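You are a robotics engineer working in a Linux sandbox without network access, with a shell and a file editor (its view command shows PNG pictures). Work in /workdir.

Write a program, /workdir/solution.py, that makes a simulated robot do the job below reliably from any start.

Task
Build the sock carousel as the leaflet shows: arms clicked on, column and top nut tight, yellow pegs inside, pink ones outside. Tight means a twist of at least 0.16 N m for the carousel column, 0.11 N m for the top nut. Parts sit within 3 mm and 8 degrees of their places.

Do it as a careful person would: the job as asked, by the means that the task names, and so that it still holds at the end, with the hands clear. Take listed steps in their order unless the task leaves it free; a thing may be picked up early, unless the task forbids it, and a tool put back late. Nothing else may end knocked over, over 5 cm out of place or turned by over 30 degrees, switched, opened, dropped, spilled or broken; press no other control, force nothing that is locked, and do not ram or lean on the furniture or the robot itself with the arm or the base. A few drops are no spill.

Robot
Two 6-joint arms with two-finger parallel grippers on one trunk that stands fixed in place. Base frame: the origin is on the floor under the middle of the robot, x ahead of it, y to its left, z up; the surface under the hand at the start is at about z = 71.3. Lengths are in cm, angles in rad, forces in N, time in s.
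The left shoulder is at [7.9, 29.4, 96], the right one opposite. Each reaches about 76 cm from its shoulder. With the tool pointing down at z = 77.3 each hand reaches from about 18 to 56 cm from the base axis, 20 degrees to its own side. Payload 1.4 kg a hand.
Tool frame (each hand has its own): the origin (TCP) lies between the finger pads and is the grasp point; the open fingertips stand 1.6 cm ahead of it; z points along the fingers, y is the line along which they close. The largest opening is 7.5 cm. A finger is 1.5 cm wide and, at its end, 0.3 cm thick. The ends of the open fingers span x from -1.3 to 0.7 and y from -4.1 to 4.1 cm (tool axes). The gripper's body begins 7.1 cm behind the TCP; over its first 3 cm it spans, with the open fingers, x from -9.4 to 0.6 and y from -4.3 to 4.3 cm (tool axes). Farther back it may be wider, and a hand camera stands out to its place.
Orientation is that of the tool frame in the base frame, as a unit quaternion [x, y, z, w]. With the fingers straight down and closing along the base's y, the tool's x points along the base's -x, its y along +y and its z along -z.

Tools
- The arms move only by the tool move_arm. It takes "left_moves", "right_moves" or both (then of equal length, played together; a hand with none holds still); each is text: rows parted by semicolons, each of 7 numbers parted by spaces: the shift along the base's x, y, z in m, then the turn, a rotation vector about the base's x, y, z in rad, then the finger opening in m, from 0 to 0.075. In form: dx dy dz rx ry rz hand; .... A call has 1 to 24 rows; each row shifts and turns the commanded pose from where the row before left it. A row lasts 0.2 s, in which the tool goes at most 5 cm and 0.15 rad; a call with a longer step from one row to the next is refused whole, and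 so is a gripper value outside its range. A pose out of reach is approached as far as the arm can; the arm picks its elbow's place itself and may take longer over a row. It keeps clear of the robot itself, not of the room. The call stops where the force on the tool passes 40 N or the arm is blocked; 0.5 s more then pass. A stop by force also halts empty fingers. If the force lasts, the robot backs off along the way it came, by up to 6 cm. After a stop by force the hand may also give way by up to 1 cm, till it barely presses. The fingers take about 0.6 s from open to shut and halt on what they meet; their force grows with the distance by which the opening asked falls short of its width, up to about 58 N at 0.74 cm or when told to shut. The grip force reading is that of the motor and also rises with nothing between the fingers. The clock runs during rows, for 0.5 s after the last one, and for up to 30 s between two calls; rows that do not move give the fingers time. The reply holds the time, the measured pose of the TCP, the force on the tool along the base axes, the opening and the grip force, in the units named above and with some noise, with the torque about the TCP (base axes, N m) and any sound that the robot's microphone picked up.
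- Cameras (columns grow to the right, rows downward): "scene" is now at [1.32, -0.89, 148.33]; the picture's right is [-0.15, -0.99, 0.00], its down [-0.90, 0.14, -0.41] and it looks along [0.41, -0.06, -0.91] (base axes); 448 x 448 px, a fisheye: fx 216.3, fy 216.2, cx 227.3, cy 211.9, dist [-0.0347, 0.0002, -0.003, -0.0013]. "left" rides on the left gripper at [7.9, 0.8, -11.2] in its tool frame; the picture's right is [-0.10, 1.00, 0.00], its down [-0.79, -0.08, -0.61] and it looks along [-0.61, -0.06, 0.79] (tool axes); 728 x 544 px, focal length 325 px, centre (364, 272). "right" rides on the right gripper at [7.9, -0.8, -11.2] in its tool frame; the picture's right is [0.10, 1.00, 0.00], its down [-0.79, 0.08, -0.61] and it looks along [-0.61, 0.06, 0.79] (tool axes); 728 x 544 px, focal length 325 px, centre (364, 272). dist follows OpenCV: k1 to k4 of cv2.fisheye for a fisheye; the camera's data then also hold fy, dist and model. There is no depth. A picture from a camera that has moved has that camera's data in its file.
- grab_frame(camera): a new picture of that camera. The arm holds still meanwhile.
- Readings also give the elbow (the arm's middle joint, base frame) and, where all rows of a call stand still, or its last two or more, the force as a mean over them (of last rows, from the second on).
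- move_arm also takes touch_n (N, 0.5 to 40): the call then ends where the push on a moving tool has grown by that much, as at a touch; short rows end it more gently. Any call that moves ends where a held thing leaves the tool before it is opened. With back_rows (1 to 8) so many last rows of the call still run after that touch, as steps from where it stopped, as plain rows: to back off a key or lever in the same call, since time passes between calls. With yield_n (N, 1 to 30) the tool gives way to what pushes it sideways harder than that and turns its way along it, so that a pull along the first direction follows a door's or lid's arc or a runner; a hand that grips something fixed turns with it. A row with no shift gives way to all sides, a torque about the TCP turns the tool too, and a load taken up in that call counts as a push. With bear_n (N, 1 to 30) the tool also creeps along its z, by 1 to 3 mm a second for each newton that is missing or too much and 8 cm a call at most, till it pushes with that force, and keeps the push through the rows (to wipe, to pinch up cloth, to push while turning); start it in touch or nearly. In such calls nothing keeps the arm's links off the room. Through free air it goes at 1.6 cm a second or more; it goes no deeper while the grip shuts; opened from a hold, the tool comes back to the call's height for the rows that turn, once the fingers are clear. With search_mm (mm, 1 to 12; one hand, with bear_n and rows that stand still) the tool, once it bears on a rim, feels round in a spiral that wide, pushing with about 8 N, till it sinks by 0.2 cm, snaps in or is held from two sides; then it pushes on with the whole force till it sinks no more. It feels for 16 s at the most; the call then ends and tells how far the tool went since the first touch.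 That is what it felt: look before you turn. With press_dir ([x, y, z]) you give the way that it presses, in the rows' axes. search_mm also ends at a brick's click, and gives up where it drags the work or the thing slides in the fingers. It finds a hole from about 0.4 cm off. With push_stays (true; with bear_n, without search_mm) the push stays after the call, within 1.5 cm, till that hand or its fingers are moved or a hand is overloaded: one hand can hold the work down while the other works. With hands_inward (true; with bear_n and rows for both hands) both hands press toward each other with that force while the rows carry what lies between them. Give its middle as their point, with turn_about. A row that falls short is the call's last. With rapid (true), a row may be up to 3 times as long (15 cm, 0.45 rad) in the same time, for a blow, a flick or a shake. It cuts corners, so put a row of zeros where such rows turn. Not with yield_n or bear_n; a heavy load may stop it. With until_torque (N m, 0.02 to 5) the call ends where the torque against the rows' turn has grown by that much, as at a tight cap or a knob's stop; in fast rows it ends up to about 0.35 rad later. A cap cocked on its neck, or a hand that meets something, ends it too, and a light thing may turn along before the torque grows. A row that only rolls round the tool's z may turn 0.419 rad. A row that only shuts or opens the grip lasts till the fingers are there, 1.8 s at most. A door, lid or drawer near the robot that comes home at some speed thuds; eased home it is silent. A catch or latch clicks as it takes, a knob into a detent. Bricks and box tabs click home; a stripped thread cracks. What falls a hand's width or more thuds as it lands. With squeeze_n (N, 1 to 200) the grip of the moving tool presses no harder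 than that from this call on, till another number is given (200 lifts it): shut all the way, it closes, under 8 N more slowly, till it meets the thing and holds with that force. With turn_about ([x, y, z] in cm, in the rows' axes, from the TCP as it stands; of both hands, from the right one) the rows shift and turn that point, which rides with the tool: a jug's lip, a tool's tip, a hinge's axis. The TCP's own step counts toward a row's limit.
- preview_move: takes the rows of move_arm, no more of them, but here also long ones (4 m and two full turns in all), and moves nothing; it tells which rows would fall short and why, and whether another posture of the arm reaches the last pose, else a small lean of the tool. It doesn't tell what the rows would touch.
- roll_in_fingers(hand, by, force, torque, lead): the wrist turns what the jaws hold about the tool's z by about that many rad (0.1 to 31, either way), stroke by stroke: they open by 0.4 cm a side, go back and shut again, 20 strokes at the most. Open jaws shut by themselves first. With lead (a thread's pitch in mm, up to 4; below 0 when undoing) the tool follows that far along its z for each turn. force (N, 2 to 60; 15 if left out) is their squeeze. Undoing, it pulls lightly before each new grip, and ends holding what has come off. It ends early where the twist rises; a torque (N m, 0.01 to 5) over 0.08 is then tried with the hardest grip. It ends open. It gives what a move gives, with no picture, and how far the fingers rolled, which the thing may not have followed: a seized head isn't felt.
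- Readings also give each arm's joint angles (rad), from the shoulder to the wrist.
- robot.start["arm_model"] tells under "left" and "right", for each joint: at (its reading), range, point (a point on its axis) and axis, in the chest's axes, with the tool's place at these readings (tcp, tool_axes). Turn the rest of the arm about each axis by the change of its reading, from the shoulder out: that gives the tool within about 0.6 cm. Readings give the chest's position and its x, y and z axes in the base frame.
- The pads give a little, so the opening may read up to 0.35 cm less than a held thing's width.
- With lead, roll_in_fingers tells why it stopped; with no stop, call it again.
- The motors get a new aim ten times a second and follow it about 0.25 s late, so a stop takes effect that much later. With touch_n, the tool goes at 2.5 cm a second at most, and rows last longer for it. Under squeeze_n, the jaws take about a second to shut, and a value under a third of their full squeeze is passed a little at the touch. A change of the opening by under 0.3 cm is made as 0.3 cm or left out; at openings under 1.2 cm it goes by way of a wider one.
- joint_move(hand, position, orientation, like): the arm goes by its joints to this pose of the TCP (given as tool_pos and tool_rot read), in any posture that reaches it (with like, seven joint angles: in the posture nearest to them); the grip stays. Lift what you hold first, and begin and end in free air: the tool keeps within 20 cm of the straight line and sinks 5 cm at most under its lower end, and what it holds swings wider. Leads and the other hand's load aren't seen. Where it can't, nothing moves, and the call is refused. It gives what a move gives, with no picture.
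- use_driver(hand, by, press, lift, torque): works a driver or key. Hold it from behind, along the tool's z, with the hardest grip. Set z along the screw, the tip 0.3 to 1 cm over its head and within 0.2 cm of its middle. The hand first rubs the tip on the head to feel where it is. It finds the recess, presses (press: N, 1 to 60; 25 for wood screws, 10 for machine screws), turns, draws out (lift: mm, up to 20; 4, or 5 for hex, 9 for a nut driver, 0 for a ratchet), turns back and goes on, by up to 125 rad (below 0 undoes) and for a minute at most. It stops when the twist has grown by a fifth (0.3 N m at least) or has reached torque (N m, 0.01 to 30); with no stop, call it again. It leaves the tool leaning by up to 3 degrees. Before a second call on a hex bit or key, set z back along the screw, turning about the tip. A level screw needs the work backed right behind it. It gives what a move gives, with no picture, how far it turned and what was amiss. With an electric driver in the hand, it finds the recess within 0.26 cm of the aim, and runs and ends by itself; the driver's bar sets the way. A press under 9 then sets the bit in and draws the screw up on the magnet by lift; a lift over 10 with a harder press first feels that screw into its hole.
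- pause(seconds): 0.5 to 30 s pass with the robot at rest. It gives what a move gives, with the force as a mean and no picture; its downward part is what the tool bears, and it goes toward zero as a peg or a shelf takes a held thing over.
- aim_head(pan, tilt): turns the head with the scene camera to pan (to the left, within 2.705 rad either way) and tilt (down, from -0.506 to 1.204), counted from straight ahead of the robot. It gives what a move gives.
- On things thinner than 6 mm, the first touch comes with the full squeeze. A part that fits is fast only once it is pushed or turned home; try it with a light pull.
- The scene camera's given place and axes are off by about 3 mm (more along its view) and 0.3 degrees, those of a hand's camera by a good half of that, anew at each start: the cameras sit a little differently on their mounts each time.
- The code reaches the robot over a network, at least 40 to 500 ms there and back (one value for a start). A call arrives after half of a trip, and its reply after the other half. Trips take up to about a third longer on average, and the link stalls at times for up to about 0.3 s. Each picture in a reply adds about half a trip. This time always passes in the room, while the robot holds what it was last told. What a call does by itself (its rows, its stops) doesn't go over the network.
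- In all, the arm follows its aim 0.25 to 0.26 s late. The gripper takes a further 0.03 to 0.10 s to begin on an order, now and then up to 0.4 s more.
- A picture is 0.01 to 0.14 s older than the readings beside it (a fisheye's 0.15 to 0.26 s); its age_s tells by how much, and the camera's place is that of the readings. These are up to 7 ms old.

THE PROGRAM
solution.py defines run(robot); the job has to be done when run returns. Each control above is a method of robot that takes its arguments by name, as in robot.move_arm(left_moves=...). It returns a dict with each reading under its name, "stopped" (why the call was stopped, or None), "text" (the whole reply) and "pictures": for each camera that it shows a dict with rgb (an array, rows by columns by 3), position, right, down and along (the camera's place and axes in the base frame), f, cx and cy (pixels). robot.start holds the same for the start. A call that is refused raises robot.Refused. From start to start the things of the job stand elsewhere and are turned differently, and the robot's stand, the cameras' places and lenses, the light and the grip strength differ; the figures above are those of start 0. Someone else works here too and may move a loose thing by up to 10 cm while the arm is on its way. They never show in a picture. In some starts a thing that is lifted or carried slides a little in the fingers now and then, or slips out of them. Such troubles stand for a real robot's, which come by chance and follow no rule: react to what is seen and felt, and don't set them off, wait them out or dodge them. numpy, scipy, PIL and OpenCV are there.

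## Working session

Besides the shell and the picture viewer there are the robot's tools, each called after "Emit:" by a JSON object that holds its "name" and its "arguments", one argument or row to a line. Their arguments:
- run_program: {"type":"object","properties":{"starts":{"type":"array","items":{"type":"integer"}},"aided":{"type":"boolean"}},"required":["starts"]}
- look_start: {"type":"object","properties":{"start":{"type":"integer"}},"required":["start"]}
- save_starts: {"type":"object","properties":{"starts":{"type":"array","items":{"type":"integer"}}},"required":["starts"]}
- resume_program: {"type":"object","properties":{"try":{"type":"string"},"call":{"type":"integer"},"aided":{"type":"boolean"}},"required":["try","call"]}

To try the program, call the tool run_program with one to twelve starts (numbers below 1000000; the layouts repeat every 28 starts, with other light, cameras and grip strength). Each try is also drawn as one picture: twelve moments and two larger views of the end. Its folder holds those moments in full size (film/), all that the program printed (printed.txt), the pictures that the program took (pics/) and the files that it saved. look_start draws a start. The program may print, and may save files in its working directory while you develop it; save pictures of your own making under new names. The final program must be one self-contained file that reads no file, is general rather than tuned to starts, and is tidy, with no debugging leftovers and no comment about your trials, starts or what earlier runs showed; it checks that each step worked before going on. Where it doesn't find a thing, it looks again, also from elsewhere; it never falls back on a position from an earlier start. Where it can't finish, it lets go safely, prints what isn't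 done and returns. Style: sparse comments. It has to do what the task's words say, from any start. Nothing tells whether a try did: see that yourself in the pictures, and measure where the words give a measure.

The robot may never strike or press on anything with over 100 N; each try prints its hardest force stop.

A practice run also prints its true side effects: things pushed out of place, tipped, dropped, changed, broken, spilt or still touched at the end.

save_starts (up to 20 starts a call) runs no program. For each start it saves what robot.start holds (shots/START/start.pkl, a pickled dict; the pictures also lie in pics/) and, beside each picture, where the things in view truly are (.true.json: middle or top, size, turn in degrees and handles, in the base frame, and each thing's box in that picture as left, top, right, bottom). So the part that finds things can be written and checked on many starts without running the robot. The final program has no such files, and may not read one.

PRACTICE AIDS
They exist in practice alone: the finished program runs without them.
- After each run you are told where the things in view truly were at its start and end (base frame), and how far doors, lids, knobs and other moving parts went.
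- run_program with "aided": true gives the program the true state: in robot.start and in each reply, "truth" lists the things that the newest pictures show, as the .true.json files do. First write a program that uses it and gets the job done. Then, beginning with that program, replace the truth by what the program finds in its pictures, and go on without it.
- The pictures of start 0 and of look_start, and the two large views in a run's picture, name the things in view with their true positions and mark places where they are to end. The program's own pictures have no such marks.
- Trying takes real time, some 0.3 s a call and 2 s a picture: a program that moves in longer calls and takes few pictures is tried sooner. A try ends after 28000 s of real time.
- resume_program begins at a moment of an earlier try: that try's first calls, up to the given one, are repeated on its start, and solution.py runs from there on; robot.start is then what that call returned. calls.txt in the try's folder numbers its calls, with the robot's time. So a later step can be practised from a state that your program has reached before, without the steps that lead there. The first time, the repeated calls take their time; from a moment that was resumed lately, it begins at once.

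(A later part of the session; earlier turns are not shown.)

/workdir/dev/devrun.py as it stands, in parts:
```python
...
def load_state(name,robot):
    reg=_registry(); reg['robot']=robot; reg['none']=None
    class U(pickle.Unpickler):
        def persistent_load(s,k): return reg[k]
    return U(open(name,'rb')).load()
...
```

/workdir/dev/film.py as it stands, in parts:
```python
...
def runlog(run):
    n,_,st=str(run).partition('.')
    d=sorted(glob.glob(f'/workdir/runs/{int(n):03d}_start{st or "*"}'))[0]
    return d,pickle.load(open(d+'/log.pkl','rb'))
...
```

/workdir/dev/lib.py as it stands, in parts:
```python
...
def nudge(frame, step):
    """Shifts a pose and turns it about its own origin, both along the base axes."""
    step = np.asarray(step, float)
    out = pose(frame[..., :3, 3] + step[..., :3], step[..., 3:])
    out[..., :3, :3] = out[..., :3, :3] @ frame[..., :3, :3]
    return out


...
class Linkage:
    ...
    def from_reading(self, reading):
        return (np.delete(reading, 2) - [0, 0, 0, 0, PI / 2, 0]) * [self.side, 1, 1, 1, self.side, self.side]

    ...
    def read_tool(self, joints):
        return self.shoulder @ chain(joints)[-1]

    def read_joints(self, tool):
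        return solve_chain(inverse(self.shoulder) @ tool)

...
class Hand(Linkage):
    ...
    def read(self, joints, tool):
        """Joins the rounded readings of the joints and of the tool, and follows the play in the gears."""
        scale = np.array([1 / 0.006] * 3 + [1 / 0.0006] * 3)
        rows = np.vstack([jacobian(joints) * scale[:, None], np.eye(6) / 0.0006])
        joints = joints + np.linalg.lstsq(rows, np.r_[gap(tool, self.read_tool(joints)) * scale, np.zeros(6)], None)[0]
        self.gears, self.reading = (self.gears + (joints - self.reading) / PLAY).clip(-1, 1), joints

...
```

View /workdir/runs/030_start1/film.png

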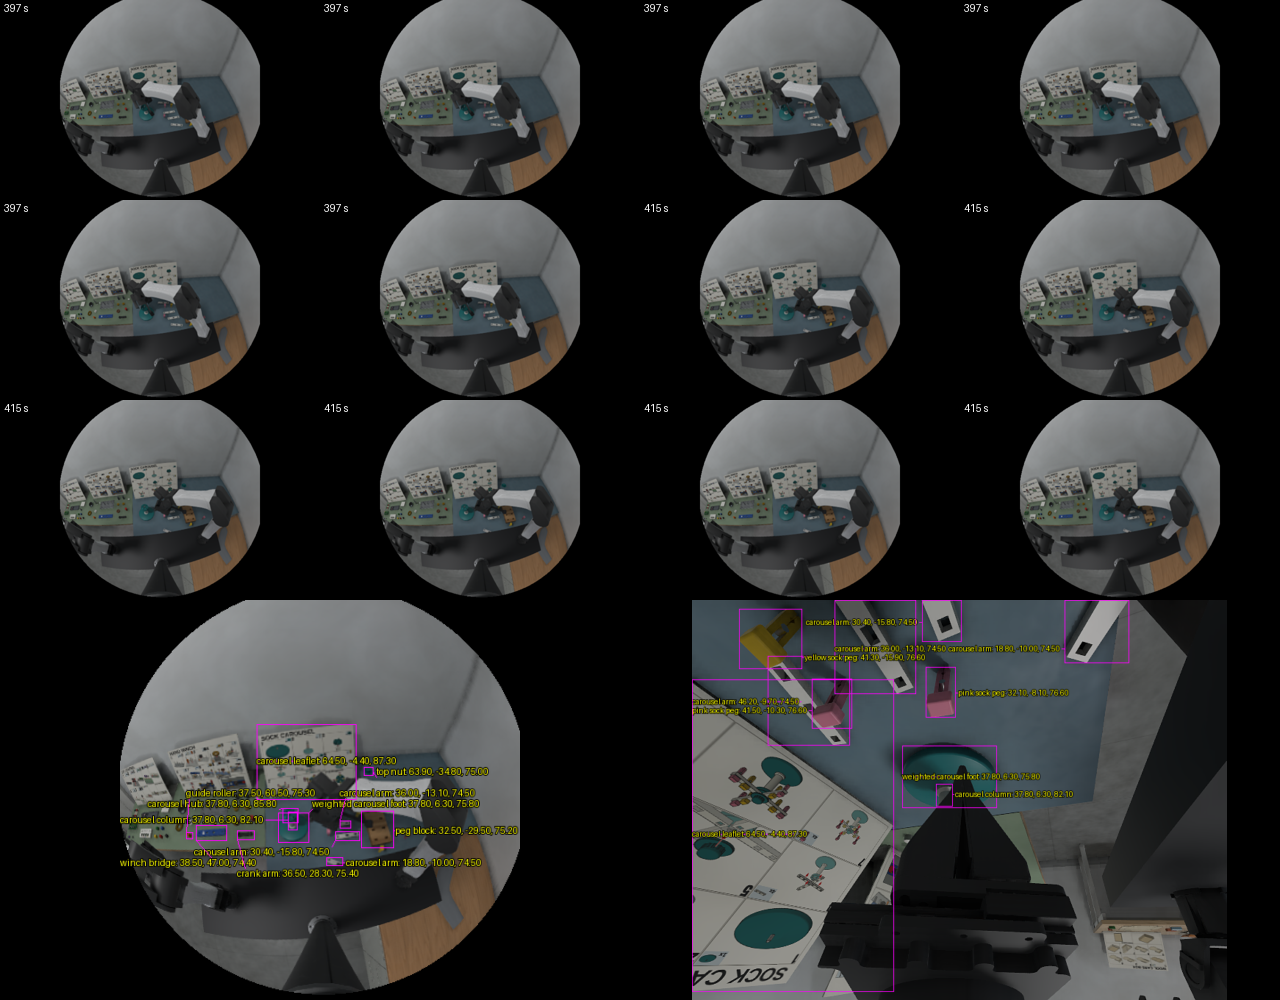

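```bash
cd /workdir; cat > dev/brief.py <<'EOF'
import sys; sys.path.insert(0,'/workdir/dev')
from film import *
np.set_printoptions(precision=2,suppress=True,linewidth=220)
d,L=runlog(sys.argv[1]); want=eval(sys.argv[2]); word=sys.argv[3] if len(sys.argv)>3 else None
for e in L['log']:
    if e['n'] in want:
        kw=e['kw']; h='left' if 'left_moves' in kw or kw.get('hand')=='left' or kw.get('camera')=='left' else 'right'
        r=e.get('r')
        if not r: print(e['n'],e['refused']); continue
        if e['kind']=='grab_frame': print(e['n'],'look'); continue
        mv=kw.get(h+'_moves',''); rows=np.array([list(map(float,x.split())) for x in mv.split(';')]) if mv else np.zeros((1,7))
        opts={k:v for k,v in kw.items() if not k.endswith('_moves') and e['kind']=='move_arm'}
        T=[(np.array(t['centre']),t['yaw'],t['tilt']) for t in r.get('truth') or [] if word and word in t['name'] and np.linalg.norm(np.array(t['centre'])-r[h+'_tool_pos'])<9]
        print(e['n'],h[0],e['kind'][:4],len(rows),rows[:,:3].sum(0)*100,'o%.1f'%(rows[-1,6]*100),opts or '','pos',np.array(r[h+'_tool_pos']),'w',r[h+'_gripper_width'],'g',r[h+'_grip_force'],'F',np.array(r[h+'_wrist_force']),'Tz',r[h+'_torque'][2],r.get('heard') or '',(r['stopped'] or '')[:70],*T)
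EOF
python3 dev/brief.py 30 "range(260,272)" "carousel arm"
```

```text
261 look
262 r move 12 [-14.28 -22.88  -9.08] o3.7  pos [ 23.08 -16.66  81.5 ] w 3.7 g 0.0 F [ 1.8  1.8 -1.4] Tz -0.06   (array([ 23.7, -17.2,  74.5]), -106.0, 0)
263 look
264 r move 8 [-0.14  0.83 -4.17] o3.7  pos [ 23.95 -15.16  77.93] w 3.7 g 0.0 F [ 1.4 -0.9  0.2] Tz 0.05   (array([ 23.7, -17.2,  74.5]), -106.0, 0) (array([ 30.4, -15.8,  74.5]), -90.0, 0)
265 r move 4 [0.49 0.46 0.79] o3.7  pos [ 24.26 -14.75  78.43] w 3.7 g 0.1 F [ 1.6  0.1 -1. ] Tz 0.0   (array([ 23.7, -17.2,  74.5]), -106.0, 0) (array([ 30.4, -15.8,  74.5]), -90.0, 0)
266 r move 4 [-0.36 -0.35 -0.64] o3.7  pos [ 24.11 -14.93  78.2 ] w 3.7 g 0.1 F [ 0.6 -0.3  1.1] Tz -0.06   (array([ 23.7, -17.2,  74.5]), -106.0, 0) (array([ 30.4, -15.8,  74.5]), -90.0, 0)
267 r move 4 [-0.13  0.66 -2.45] o3.7  pos [ 23.9  -14.5   75.77] w 3.7 g 0.1 F [ 0.1 -1.8  4.9] Tz 0.01   (array([ 23.7, -17.2,  74.5]), -106.0, 0) (array([ 30.4, -15.8,  74.5]), -90.0, 0)
268 r move 4 [1.24 1.35 1.2 ] o3.7  pos [ 24.86 -13.68  76.29] w 3.7 g 0.0 F [ 0.1  0.  -2.4] Tz -0.02   (array([ 23.7, -17.2,  74.5]), -106.0, 0) (array([ 30.4, -15.8,  74.5]), -90.0, 0)
269 r move 1 [0. 0. 0.] o0.0 {'squeeze_n': 200} pos [ 24.85 -13.66  76.29] w 1.7 g 53.6 F [0.6 0.3 0.2] Tz -0.02   (array([ 24.3, -17.3,  74.5]), -105.0, 2) (array([ 30.4, -15.8,  74.5]), -90.0, 0)
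270 r move 3 [-0.1  -0.08  4.3 ] o0.0  pos [ 25.05 -13.5   80.33] w 1.7 g 53.4 F [ 0.8  0.1 -2.3] Tz 0.03   (array([ 24.5, -17.2,  78.5]), -105.0, 2) (array([ 30.4, -15.8,  74.5]), -90.0, 0)
271 r move 9 [10.67 18.01  9.75] o0.0  pos [29.8  -7.83 87.24] w 0.0 g 41.9 F [-0.9 -0.5  0.7] Tz -0.03  stopped in row 5 (right hand): the held thing left the tool; the comma
```

```bash
cd /workdir; cat dev/ov.py | head -40; cat > dev/jl.py <<'EOF'
"""joint-level lags from a log: python3 dev/jl.py RUN calls state"""
import sys; sys.path.insert(0,'/workdir/dev')
from film import *
exec(open('/workdir/dev/lib.py').read()+open('/workdir/dev/devrun.py').read())
d,L=runlog(sys.argv[1]); want=eval(sys.argv[2]); W=load_state(sys.argv[3],None)
aims={h.name:h.read_tool(h.aim) for h in W.hands}
for h in W.hands: print(h.name,np.round(h.leads*1e3))
for e in L['log']:
    for h in W.hands:
        mv=e['kw'].get(h.name+'_moves')
        if not mv: continue
        for x in mv.split(';'):
            aims[h.name]=nudge(aims[h.name],np.array(list(map(float,x.split()))[:6])*[100,100,100,1,1,1])
        j=h.from_reading(np.array(e['r'][h.name+'_joint angles'])); a=h.read_joints(aims[h.name])
        if e['n'] in want: print(e['n'],np.round(j*1e3),'lead',np.round((a-j)*1e3))
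EOF
python3 dev/jl.py 30 "range(260,271)" runs/023_start1/state_260.pkl; python3 dev/jl.py 28 "range(260,275)" runs/023_start1/state_260.pkl
```

```text
import sys; sys.path.insert(0,'/workdir/dev')
from lib import *
from film import runlog,shots,dec
import pickle
np.set_printoptions(precision=3,suppress=True,linewidth=200)
def overlay(p,items,box=None,sc=2,im=None):
    x0,y0,x1,y1=box or (0,0,728,440)
    if im is None:
        im=cv2.resize(np.uint8(p.rgb[y0:y1,x0:x1,::-1]),None,fx=sc,fy=sc,interpolation=cv2.INTER_CUBIC)
        im=np.uint8(255*(im/255.)**0.7)
    for shape,frame,col in items:
        eye=point(inverse(frame),p.eye); pts,_,_=shape.edges(eye,3*length(eye-shape.middle)/p.focal); pts=carry(frame,pts); pts=pts[p.shows(pts,shape)]
        for u in (p.project(pts)-[x0,y0]+0.5)*sc-0.5: cv2.circle(im,(int(u[0]*16),int(u[1]*16)),12,col,-1,cv2.LINE_AA,4)
    return im
def tile(ims,nc,name='/workdir/dev/a.png'):
    ims=list(ims)
    while len(ims)%nc: ims.append(0*ims[0])
    cv2.imwrite(name,np.vstack([np.hstack(ims[i:i+nc]) for i in range(0,len(ims),nc)]))
class Dummy: pass
def state(path):
    import lib
    reg={'kind%d'%i:k for i,k in enumerate(KINDS)}; reg.update({'cls'+n:v for n,v in vars(lib).items() if isinstance(v,type)}); reg['robot']=None; reg['none']=None
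    class U(pickle.Unpickler):
        def persistent_load(s,k): return reg[k]
    return U(open(path,'rb')).load()
left [[ -8. -19. -11. -10. -12. -12.]
 [  8.  19.  11.  10.  12.  12.]]
right [[-10. -29. -19. -13. -17. -16.]
 [  7.  23.  12.  14.  12.  10.]]
262 [ 590.  -82. 2609.  356. -252. -637.] lead [ -9. -17.   3. -30. -23. -40.]
264 [ 623.  110. 2621.  138. -248. -623.] lead [  8.   3.   8. -10.   9.   9.]
265 [ 630.   87. 2621.  134. -245. -614.] lead [  5. -10.   8.  -8.   7.   4.]
266 [ 628.   99. 2621.  134. -245. -620.] lead [  6.   7.   8.  -7.   7. -10.]
267 [ 651.  223. 2628.   17. -236. -597.] lead [  9.  13.   7. -22.   8.  13.]
268 [ 651.  215. 2608.    9. -241. -595.] lead [  6. -11.  -1. -10. -11.   6.]
269 [ 651.  215. 2608.    9. -241. -595.] lead [  6. -11.  -1. -10. -11.   6.]
270 [ 651.   47. 2559.  213. -243. -595.] lead [  6. -17. -15.  31.  -9.   6.]
left [[ -8. -19. -11. -10. -12. -12.]
 [  8.  19.  11.  10.  12.  12.]]
right [[-10. -29. -19. -13. -17. -16.]
 [  7.  23.  12.  14.  12.  10.]]
262 [ 590.  -80. 2611.  353. -252. -639.] lead [ -9. -19.   1. -28. -23. -38.]
264 [ 627.  115. 2620.  140. -245. -618.] lead [  6.  -2.  10. -13.   6.   5.]
265 [ 634.   87. 2625.  133. -245. -616.] lead [  2. -11.   7.  -8.   6.   4.]
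266 [ 627.   91. 2627.  143. -246. -618.] lead [-5. 11.  5.  4.  7.  5.]
267 [ 649.  227. 2611.   16. -239. -599.] lead [ 10.   9.  -7. -22.  11.  14.]
268 [ 651.  227. 2609.    9. -239. -595.] lead [  8.   9.  -5. -15.  11.  10.]
269 [ 653.   56. 2550.  213. -232. -593.] lead [  2. -19. -12.  29.   4.   7.]
270 [  750.   890.   827.  1396.  -386. -1550.] lead [  5.   5.  -5.   7. -15. -14.]
272 [  754.   913.   812.  1408.  -389. -1571.] lead [  2.   8.  -1.   2. -11.  -9.]
273 [  754.   913.   829.  1398.  -389. -1571.] lead [  2.   8.   6.  -6. -11.  -9.]
274 [  754.   913.   829.  1396.  -389. -1587.] lead [  2.   8.   6.  -4. -11.  -6.]<string>:21: DeprecationWarning: Numpy has detected that you (may be) writing to an array with
overlapping memory from np.broadcast_arrays. If this is intentional
set the WRITEABLE flag True or make a copy immediately before writing.
<string>:21: DeprecationWarning: Numpy has detected that you (may be) writing to an array with
overlapping memory from np.broadcast_arrays. If this is intentional
set the WRITEABLE flag True or make a copy immediately before writing.
```

```bash
cd /workdir; cat runs/010_start1/solution.py | tail -22; cat runs/010_start1/calls.txt | tail -3; cat runs/010_start1/printed.txt | head -40; cat dev/x8.py; cat dev/t_map.py | head -40
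```

```text
    for q in W.map.parts: print('  %-11s'%q.kind.name,q.middle,'%.0f'%(heading(q.frame[:3,0 if q.upright else 2])*57.3),q.upright,q.looks,'%.2f'%q.merit)
def run(robot):
    robot=Logged(robot)
    try:
        t=time.process_time()
        W=Workplace(robot)
        for h in W.hands: W.survey(h,8); print(h.name,h.errors*100,robot.n,time.process_time()-t)
        report(W,robot)
        dump_state(W,'state_%d.pkl'%robot.n)
        import os; print(os.getcwd(),os.path.exists('/workdir/dev/lib.py'),os.listdir('..')[:10])
        h=W.hands[1]
        q=h.joints_for(tool_pose((38,-10,92),0.5))
        for k in range(2):
            qq=q+k*0.1
            T=h.read_tool(qq)
            r=robot.joint_move(hand=h.name,position=list(T[:3,3]),orientation=list(Rotation.from_matrix(T[:3,:3]).as_quat()),like=list(h.to_reading(qq))); h.note(r); h.aim=qq
            print(r['text'][:300],'\n',(h.joints-h.aim)*100)
            h.stay(1); print((h.joints-h.aim)*100,h.reply['time_s'])
            h.slide([0,0,3]); print((h.joints-h.aim)*100,h.reply['time_s'])
            h.slide([0,0,-3]); print((h.joints-h.aim)*100,h.reply['time_s'])
    except Exception: traceback.print_exc(file=sys.stdout)
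    robot.save()
45 93.5 s move_arm
46 94.5 s move_arm
47 95.5 s move_arm
left [  0.2    1.13   0.81  -3.77   0.15   1.97 -58.45  -0.21   6.79   0.31  -2.11   0.     8.52  -3.33  21.79  -0.09  -0.18  -0.16   0.     0.05  -0.09   0.78   0.98   0.    -0.32  -0.04   0.01  -0.23
  -0.13  -0.14] 21 9.570725678
right [ 0.62 -0.02 -0.62  0.55  2.77 -0.61 27.18 15.91 -8.42 -0.18 -0.7   0.   -4.81 -4.13 12.6   0.17 -0.12 -0.07  0.    0.05  0.06  0.72  0.66  0.   -0.26  0.05  0.09 -0.22 -0.1  -0.14] 39 16.338865009
  nut         [ 64.31 -34.93  75.  ] -4 True 8 0.86
  hub         [ 48.59 -24.13  75.06] 55 True 11 0.96
  foot        [38.13  6.11 75.8 ] -1 True 4 0.98
  column      [26.68 -3.27 75.67] -172 False 5 0.89
  arm         [ 30.67 -15.82  74.51] -90 True 6 0.97
  arm         [ 23.98 -17.16  74.51] -106 True 5 0.95
  yellow peg  [ 41.58 -15.96  76.64] 88 True 11 0.97
  pink peg    [32.36 -8.12 76.64] -9 True 9 0.91
  pink peg    [ 24.37 -41.21  76.66] 25 True 6 0.94
  peg block   [ 32.78 -29.47  75.2 ] 90 True 4 0.66
  arm         [46.52 -9.73 74.51] -101 True 7 0.99
  arm         [ 74.66 -54.13  74.5 ] -91 True 1 0.33
  yellow peg  [ 39.03 -22.32  76.64] 23 True 9 0.95
  pink peg    [ 48.21 -37.52  76.65] 78 True 7 0.98
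  pink peg    [ 48.2  -37.5   76.65] 78 True 3 0.88
  yellow peg  [ 21.13 -27.71  76.65] 163 True 3 0.91
  arm         [56.87 -4.97 74.5 ] -87 True 1 0.37
  yellow peg  [ 44.82 -32.51  76.65] 138 True 5 0.91
  arm         [ 36.33 -13.13  74.5 ] -90 True 2 0.89
  yellow peg  [ 39.94 -24.2   74.58] -64 False 1 0.31
  peg block   [ 35.32 -29.46  75.2 ] 90 True 2 0.58
  pink peg    [ 41.86 -10.33  76.65] 149 True 1 0.67
/workdir/runs/010_start1 True ['007_start1', '009_start13', '005_start9', '006_start9', '007_start17', '007_start10', '009_start0', '009_start5', '009_start19', '009_start15']
time_s: 88.8
left_tool_pos: [12.91, 47.27, 101.63]
left_tool_rot: [-0.561, 0.828, -0.006, -0.002]
left_wrist_force: [0.0, 0.6, -0.9]
left_torque: [0.04, -0.07, -0.03]
left_gripper_width: 7.5
left_grip_force: 0.0
left_joint angles: [-1.196, -0.141, 0.0, 1.815, 1.48, 1.562, -0.005]
left_elbow: [5.41,  
 [ 0.32 -2.27  2.86 -3.88 -2.39 -4.08]
[ 0.3  -1.97  1.55 -0.69 -1.15 -1.45] 89.6
[ 0.34 -1.63  1.3  -2.05 -1.18 -1.19] 90.7
[ 0.36 -1.82 -1.42  2.12 -1.15 -1.2 ] 91.7
time_s: 92.6
def run(robot):
    robot,W=boot(robot,'/workdir/runs/023_start1/state_260.pkl')
    try:
        h=W.hands[1]; h.slide(shifted(h.here,6*Z)); rng=np.random.default_rng(0); q0=h.joints.copy()
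        np.set_printoptions(precision=1)
        for js in ([3,4,5],[0,2],[1]):
          m=np.zeros(6,bool); m[js]=True
          for mode in ('direct','away','awayslow'):
            E=[];S=[];O=[]
            for t in range(14):
                q=h.reading.copy(); d=rng.uniform(0.001,0.008,6)*np.where(q0>q,1,-1)*m; s=np.sign(d)
                keep=q+(h.aim-q).clip(-0.5*FRICTION,0.5*FRICTION)
                fin=np.where(m,q+d+s*FRICTION,keep); rel=np.where(m,q+d+0.5*s*FRICTION,keep)
                away=np.where(m,q+d-s*(0.015+FRICTION),keep)
                if mode=='direct': rows=[fin,fin,fin,rel]
                elif mode=='away': rows=[away,away,fin,fin,fin,rel]
                else:
                    back=np.where(m,q+d-s*(0.015-FRICTION),keep); rows=[away,away]+list(np.linspace(back,fin,4))+[fin,fin,rel]
                h.send(np.array(rows)); E.append(((h.reading-q-d)*s)[m]); O.append((h.reading-q)[~m]); S.append(s[m])
            E=np.array(E)*1e3; S=np.array(S)
            print(js,mode,'mean+',np.array([E[S[:,k]>0,k].mean() for k in range(len(js))]),'mean-',np.array([E[S[:,k]<0,k].mean() for k in range(len(js))]),'sd',np.array([np.sqrt((E[S[:,k]>0,k].var()+E[S[:,k]<0,k].var())/2) for k in range(len(js))]),'others',np.abs(O).max(0)*1e3)
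    except Exception: traceback.print_exc(file=sys.stdout)
    robot.save()
import sys,time,pickle; sys.path.insert(0,'/workdir/dev')
from t_room import *
np.set_printoptions(precision=3,suppress=True,linewidth=200)
run=sys.argv[1]; L=load(run); P=pics(L); idx=eval(sys.argv[2]); st=L[0]['r']
arms={h:Linkage(h,st) for h in('left','right')}
print({k:v for k,v in P[1][1].items() if k!='rgb'}, st['left_tool_rot'])
for h,a in arms.items(): print(gap(a.read_tool(a.from_reading(st[h+'_joint angles'])),read_pose(st,h)),a.low,a.high,a.mount[:3,3])
p=plan_view(P[0][1]); room=Room(p); M=Map(room,list(arms.values())); p.view=View(None,None,None,p.camera)
M.absorb(p,detect(p,room,0.3),0.3); print(len(M.parts),room.frame[:3,3],room.low,room.high,room.half)
ims=[]; n={h:0 for h in arms}
for i in idx:
    h,shot,e=P[i]; a=arms[h]; t=time.time()
    p=hand_picture(shot,a,a.from_reading(e['qc'][h]),7.5); slack=1.0 if n[h]<2 else 0.6 if n[h]<5 else 0.25
    S=detect(p,room,slack); t1=time.time(); M.absorb(p,S,slack); M.adjust(); n[h]+=len(p.view.notes)>=2
    print(i,h,len(S),len(p.view.notes),len(M.parts),'%.2f %.2f'%(t1-t,time.time()-t1))
    im=show(p,S); im[~p.free]//=2; ims.append(cv2.resize(im,None,fx=.7,fy=.7,interpolation=cv2.INTER_AREA))
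while len(ims)%4: ims.append(0*ims[0])
cv2.imwrite('dev/a.png',np.vstack([np.hstack(ims[i:i+4]) for i in range(0,min(len(ims),12),4)]))
TR={}
for i in idx:
    for t in P[i][2]['r']['truth']: TR[(t['name'],tuple(np.round(np.array(t['centre'])/0.5)))]=t
for q in M.parts:
    t=min(TR.values(),key=lambda t:length(q.middle-t['centre']))
    yaw=heading(q.frame[:3,0 if q.upright else 2])*57.3
    print('%-11s'%q.kind.name,q.middle,q.middle-t['centre'],'%.1f'%(wrap(yaw-t['yaw'],360/q.kind.fold) if q.kind.fold else wrap(yaw-t['yaw'],360)*(q.kind is COLUMN)),q.looks,'%.2f'%q.merit,t['name'],t['tilt'])
V,_=pickle.load(open(f'dev/pnp{run}.pkl','rb'))
for h,a in arms.items():
    E=[]
    for v in V:
        if v['h']==h and v['good']>0.6 and v['n']>150:
            p=hand_picture(P[v['i']][1],a,a.from_reading(v['qc']),7.5); E.append(gap(p.camera@inverse(a.mount),v['C']@inverse(a.mount)))
    E=np.array(E)*[1,1,1,57,57,57]; print(h,len(E),np.median(E,0),1.48*np.median(abs(E-np.median(E,0)),0)); print(a.errors)
```

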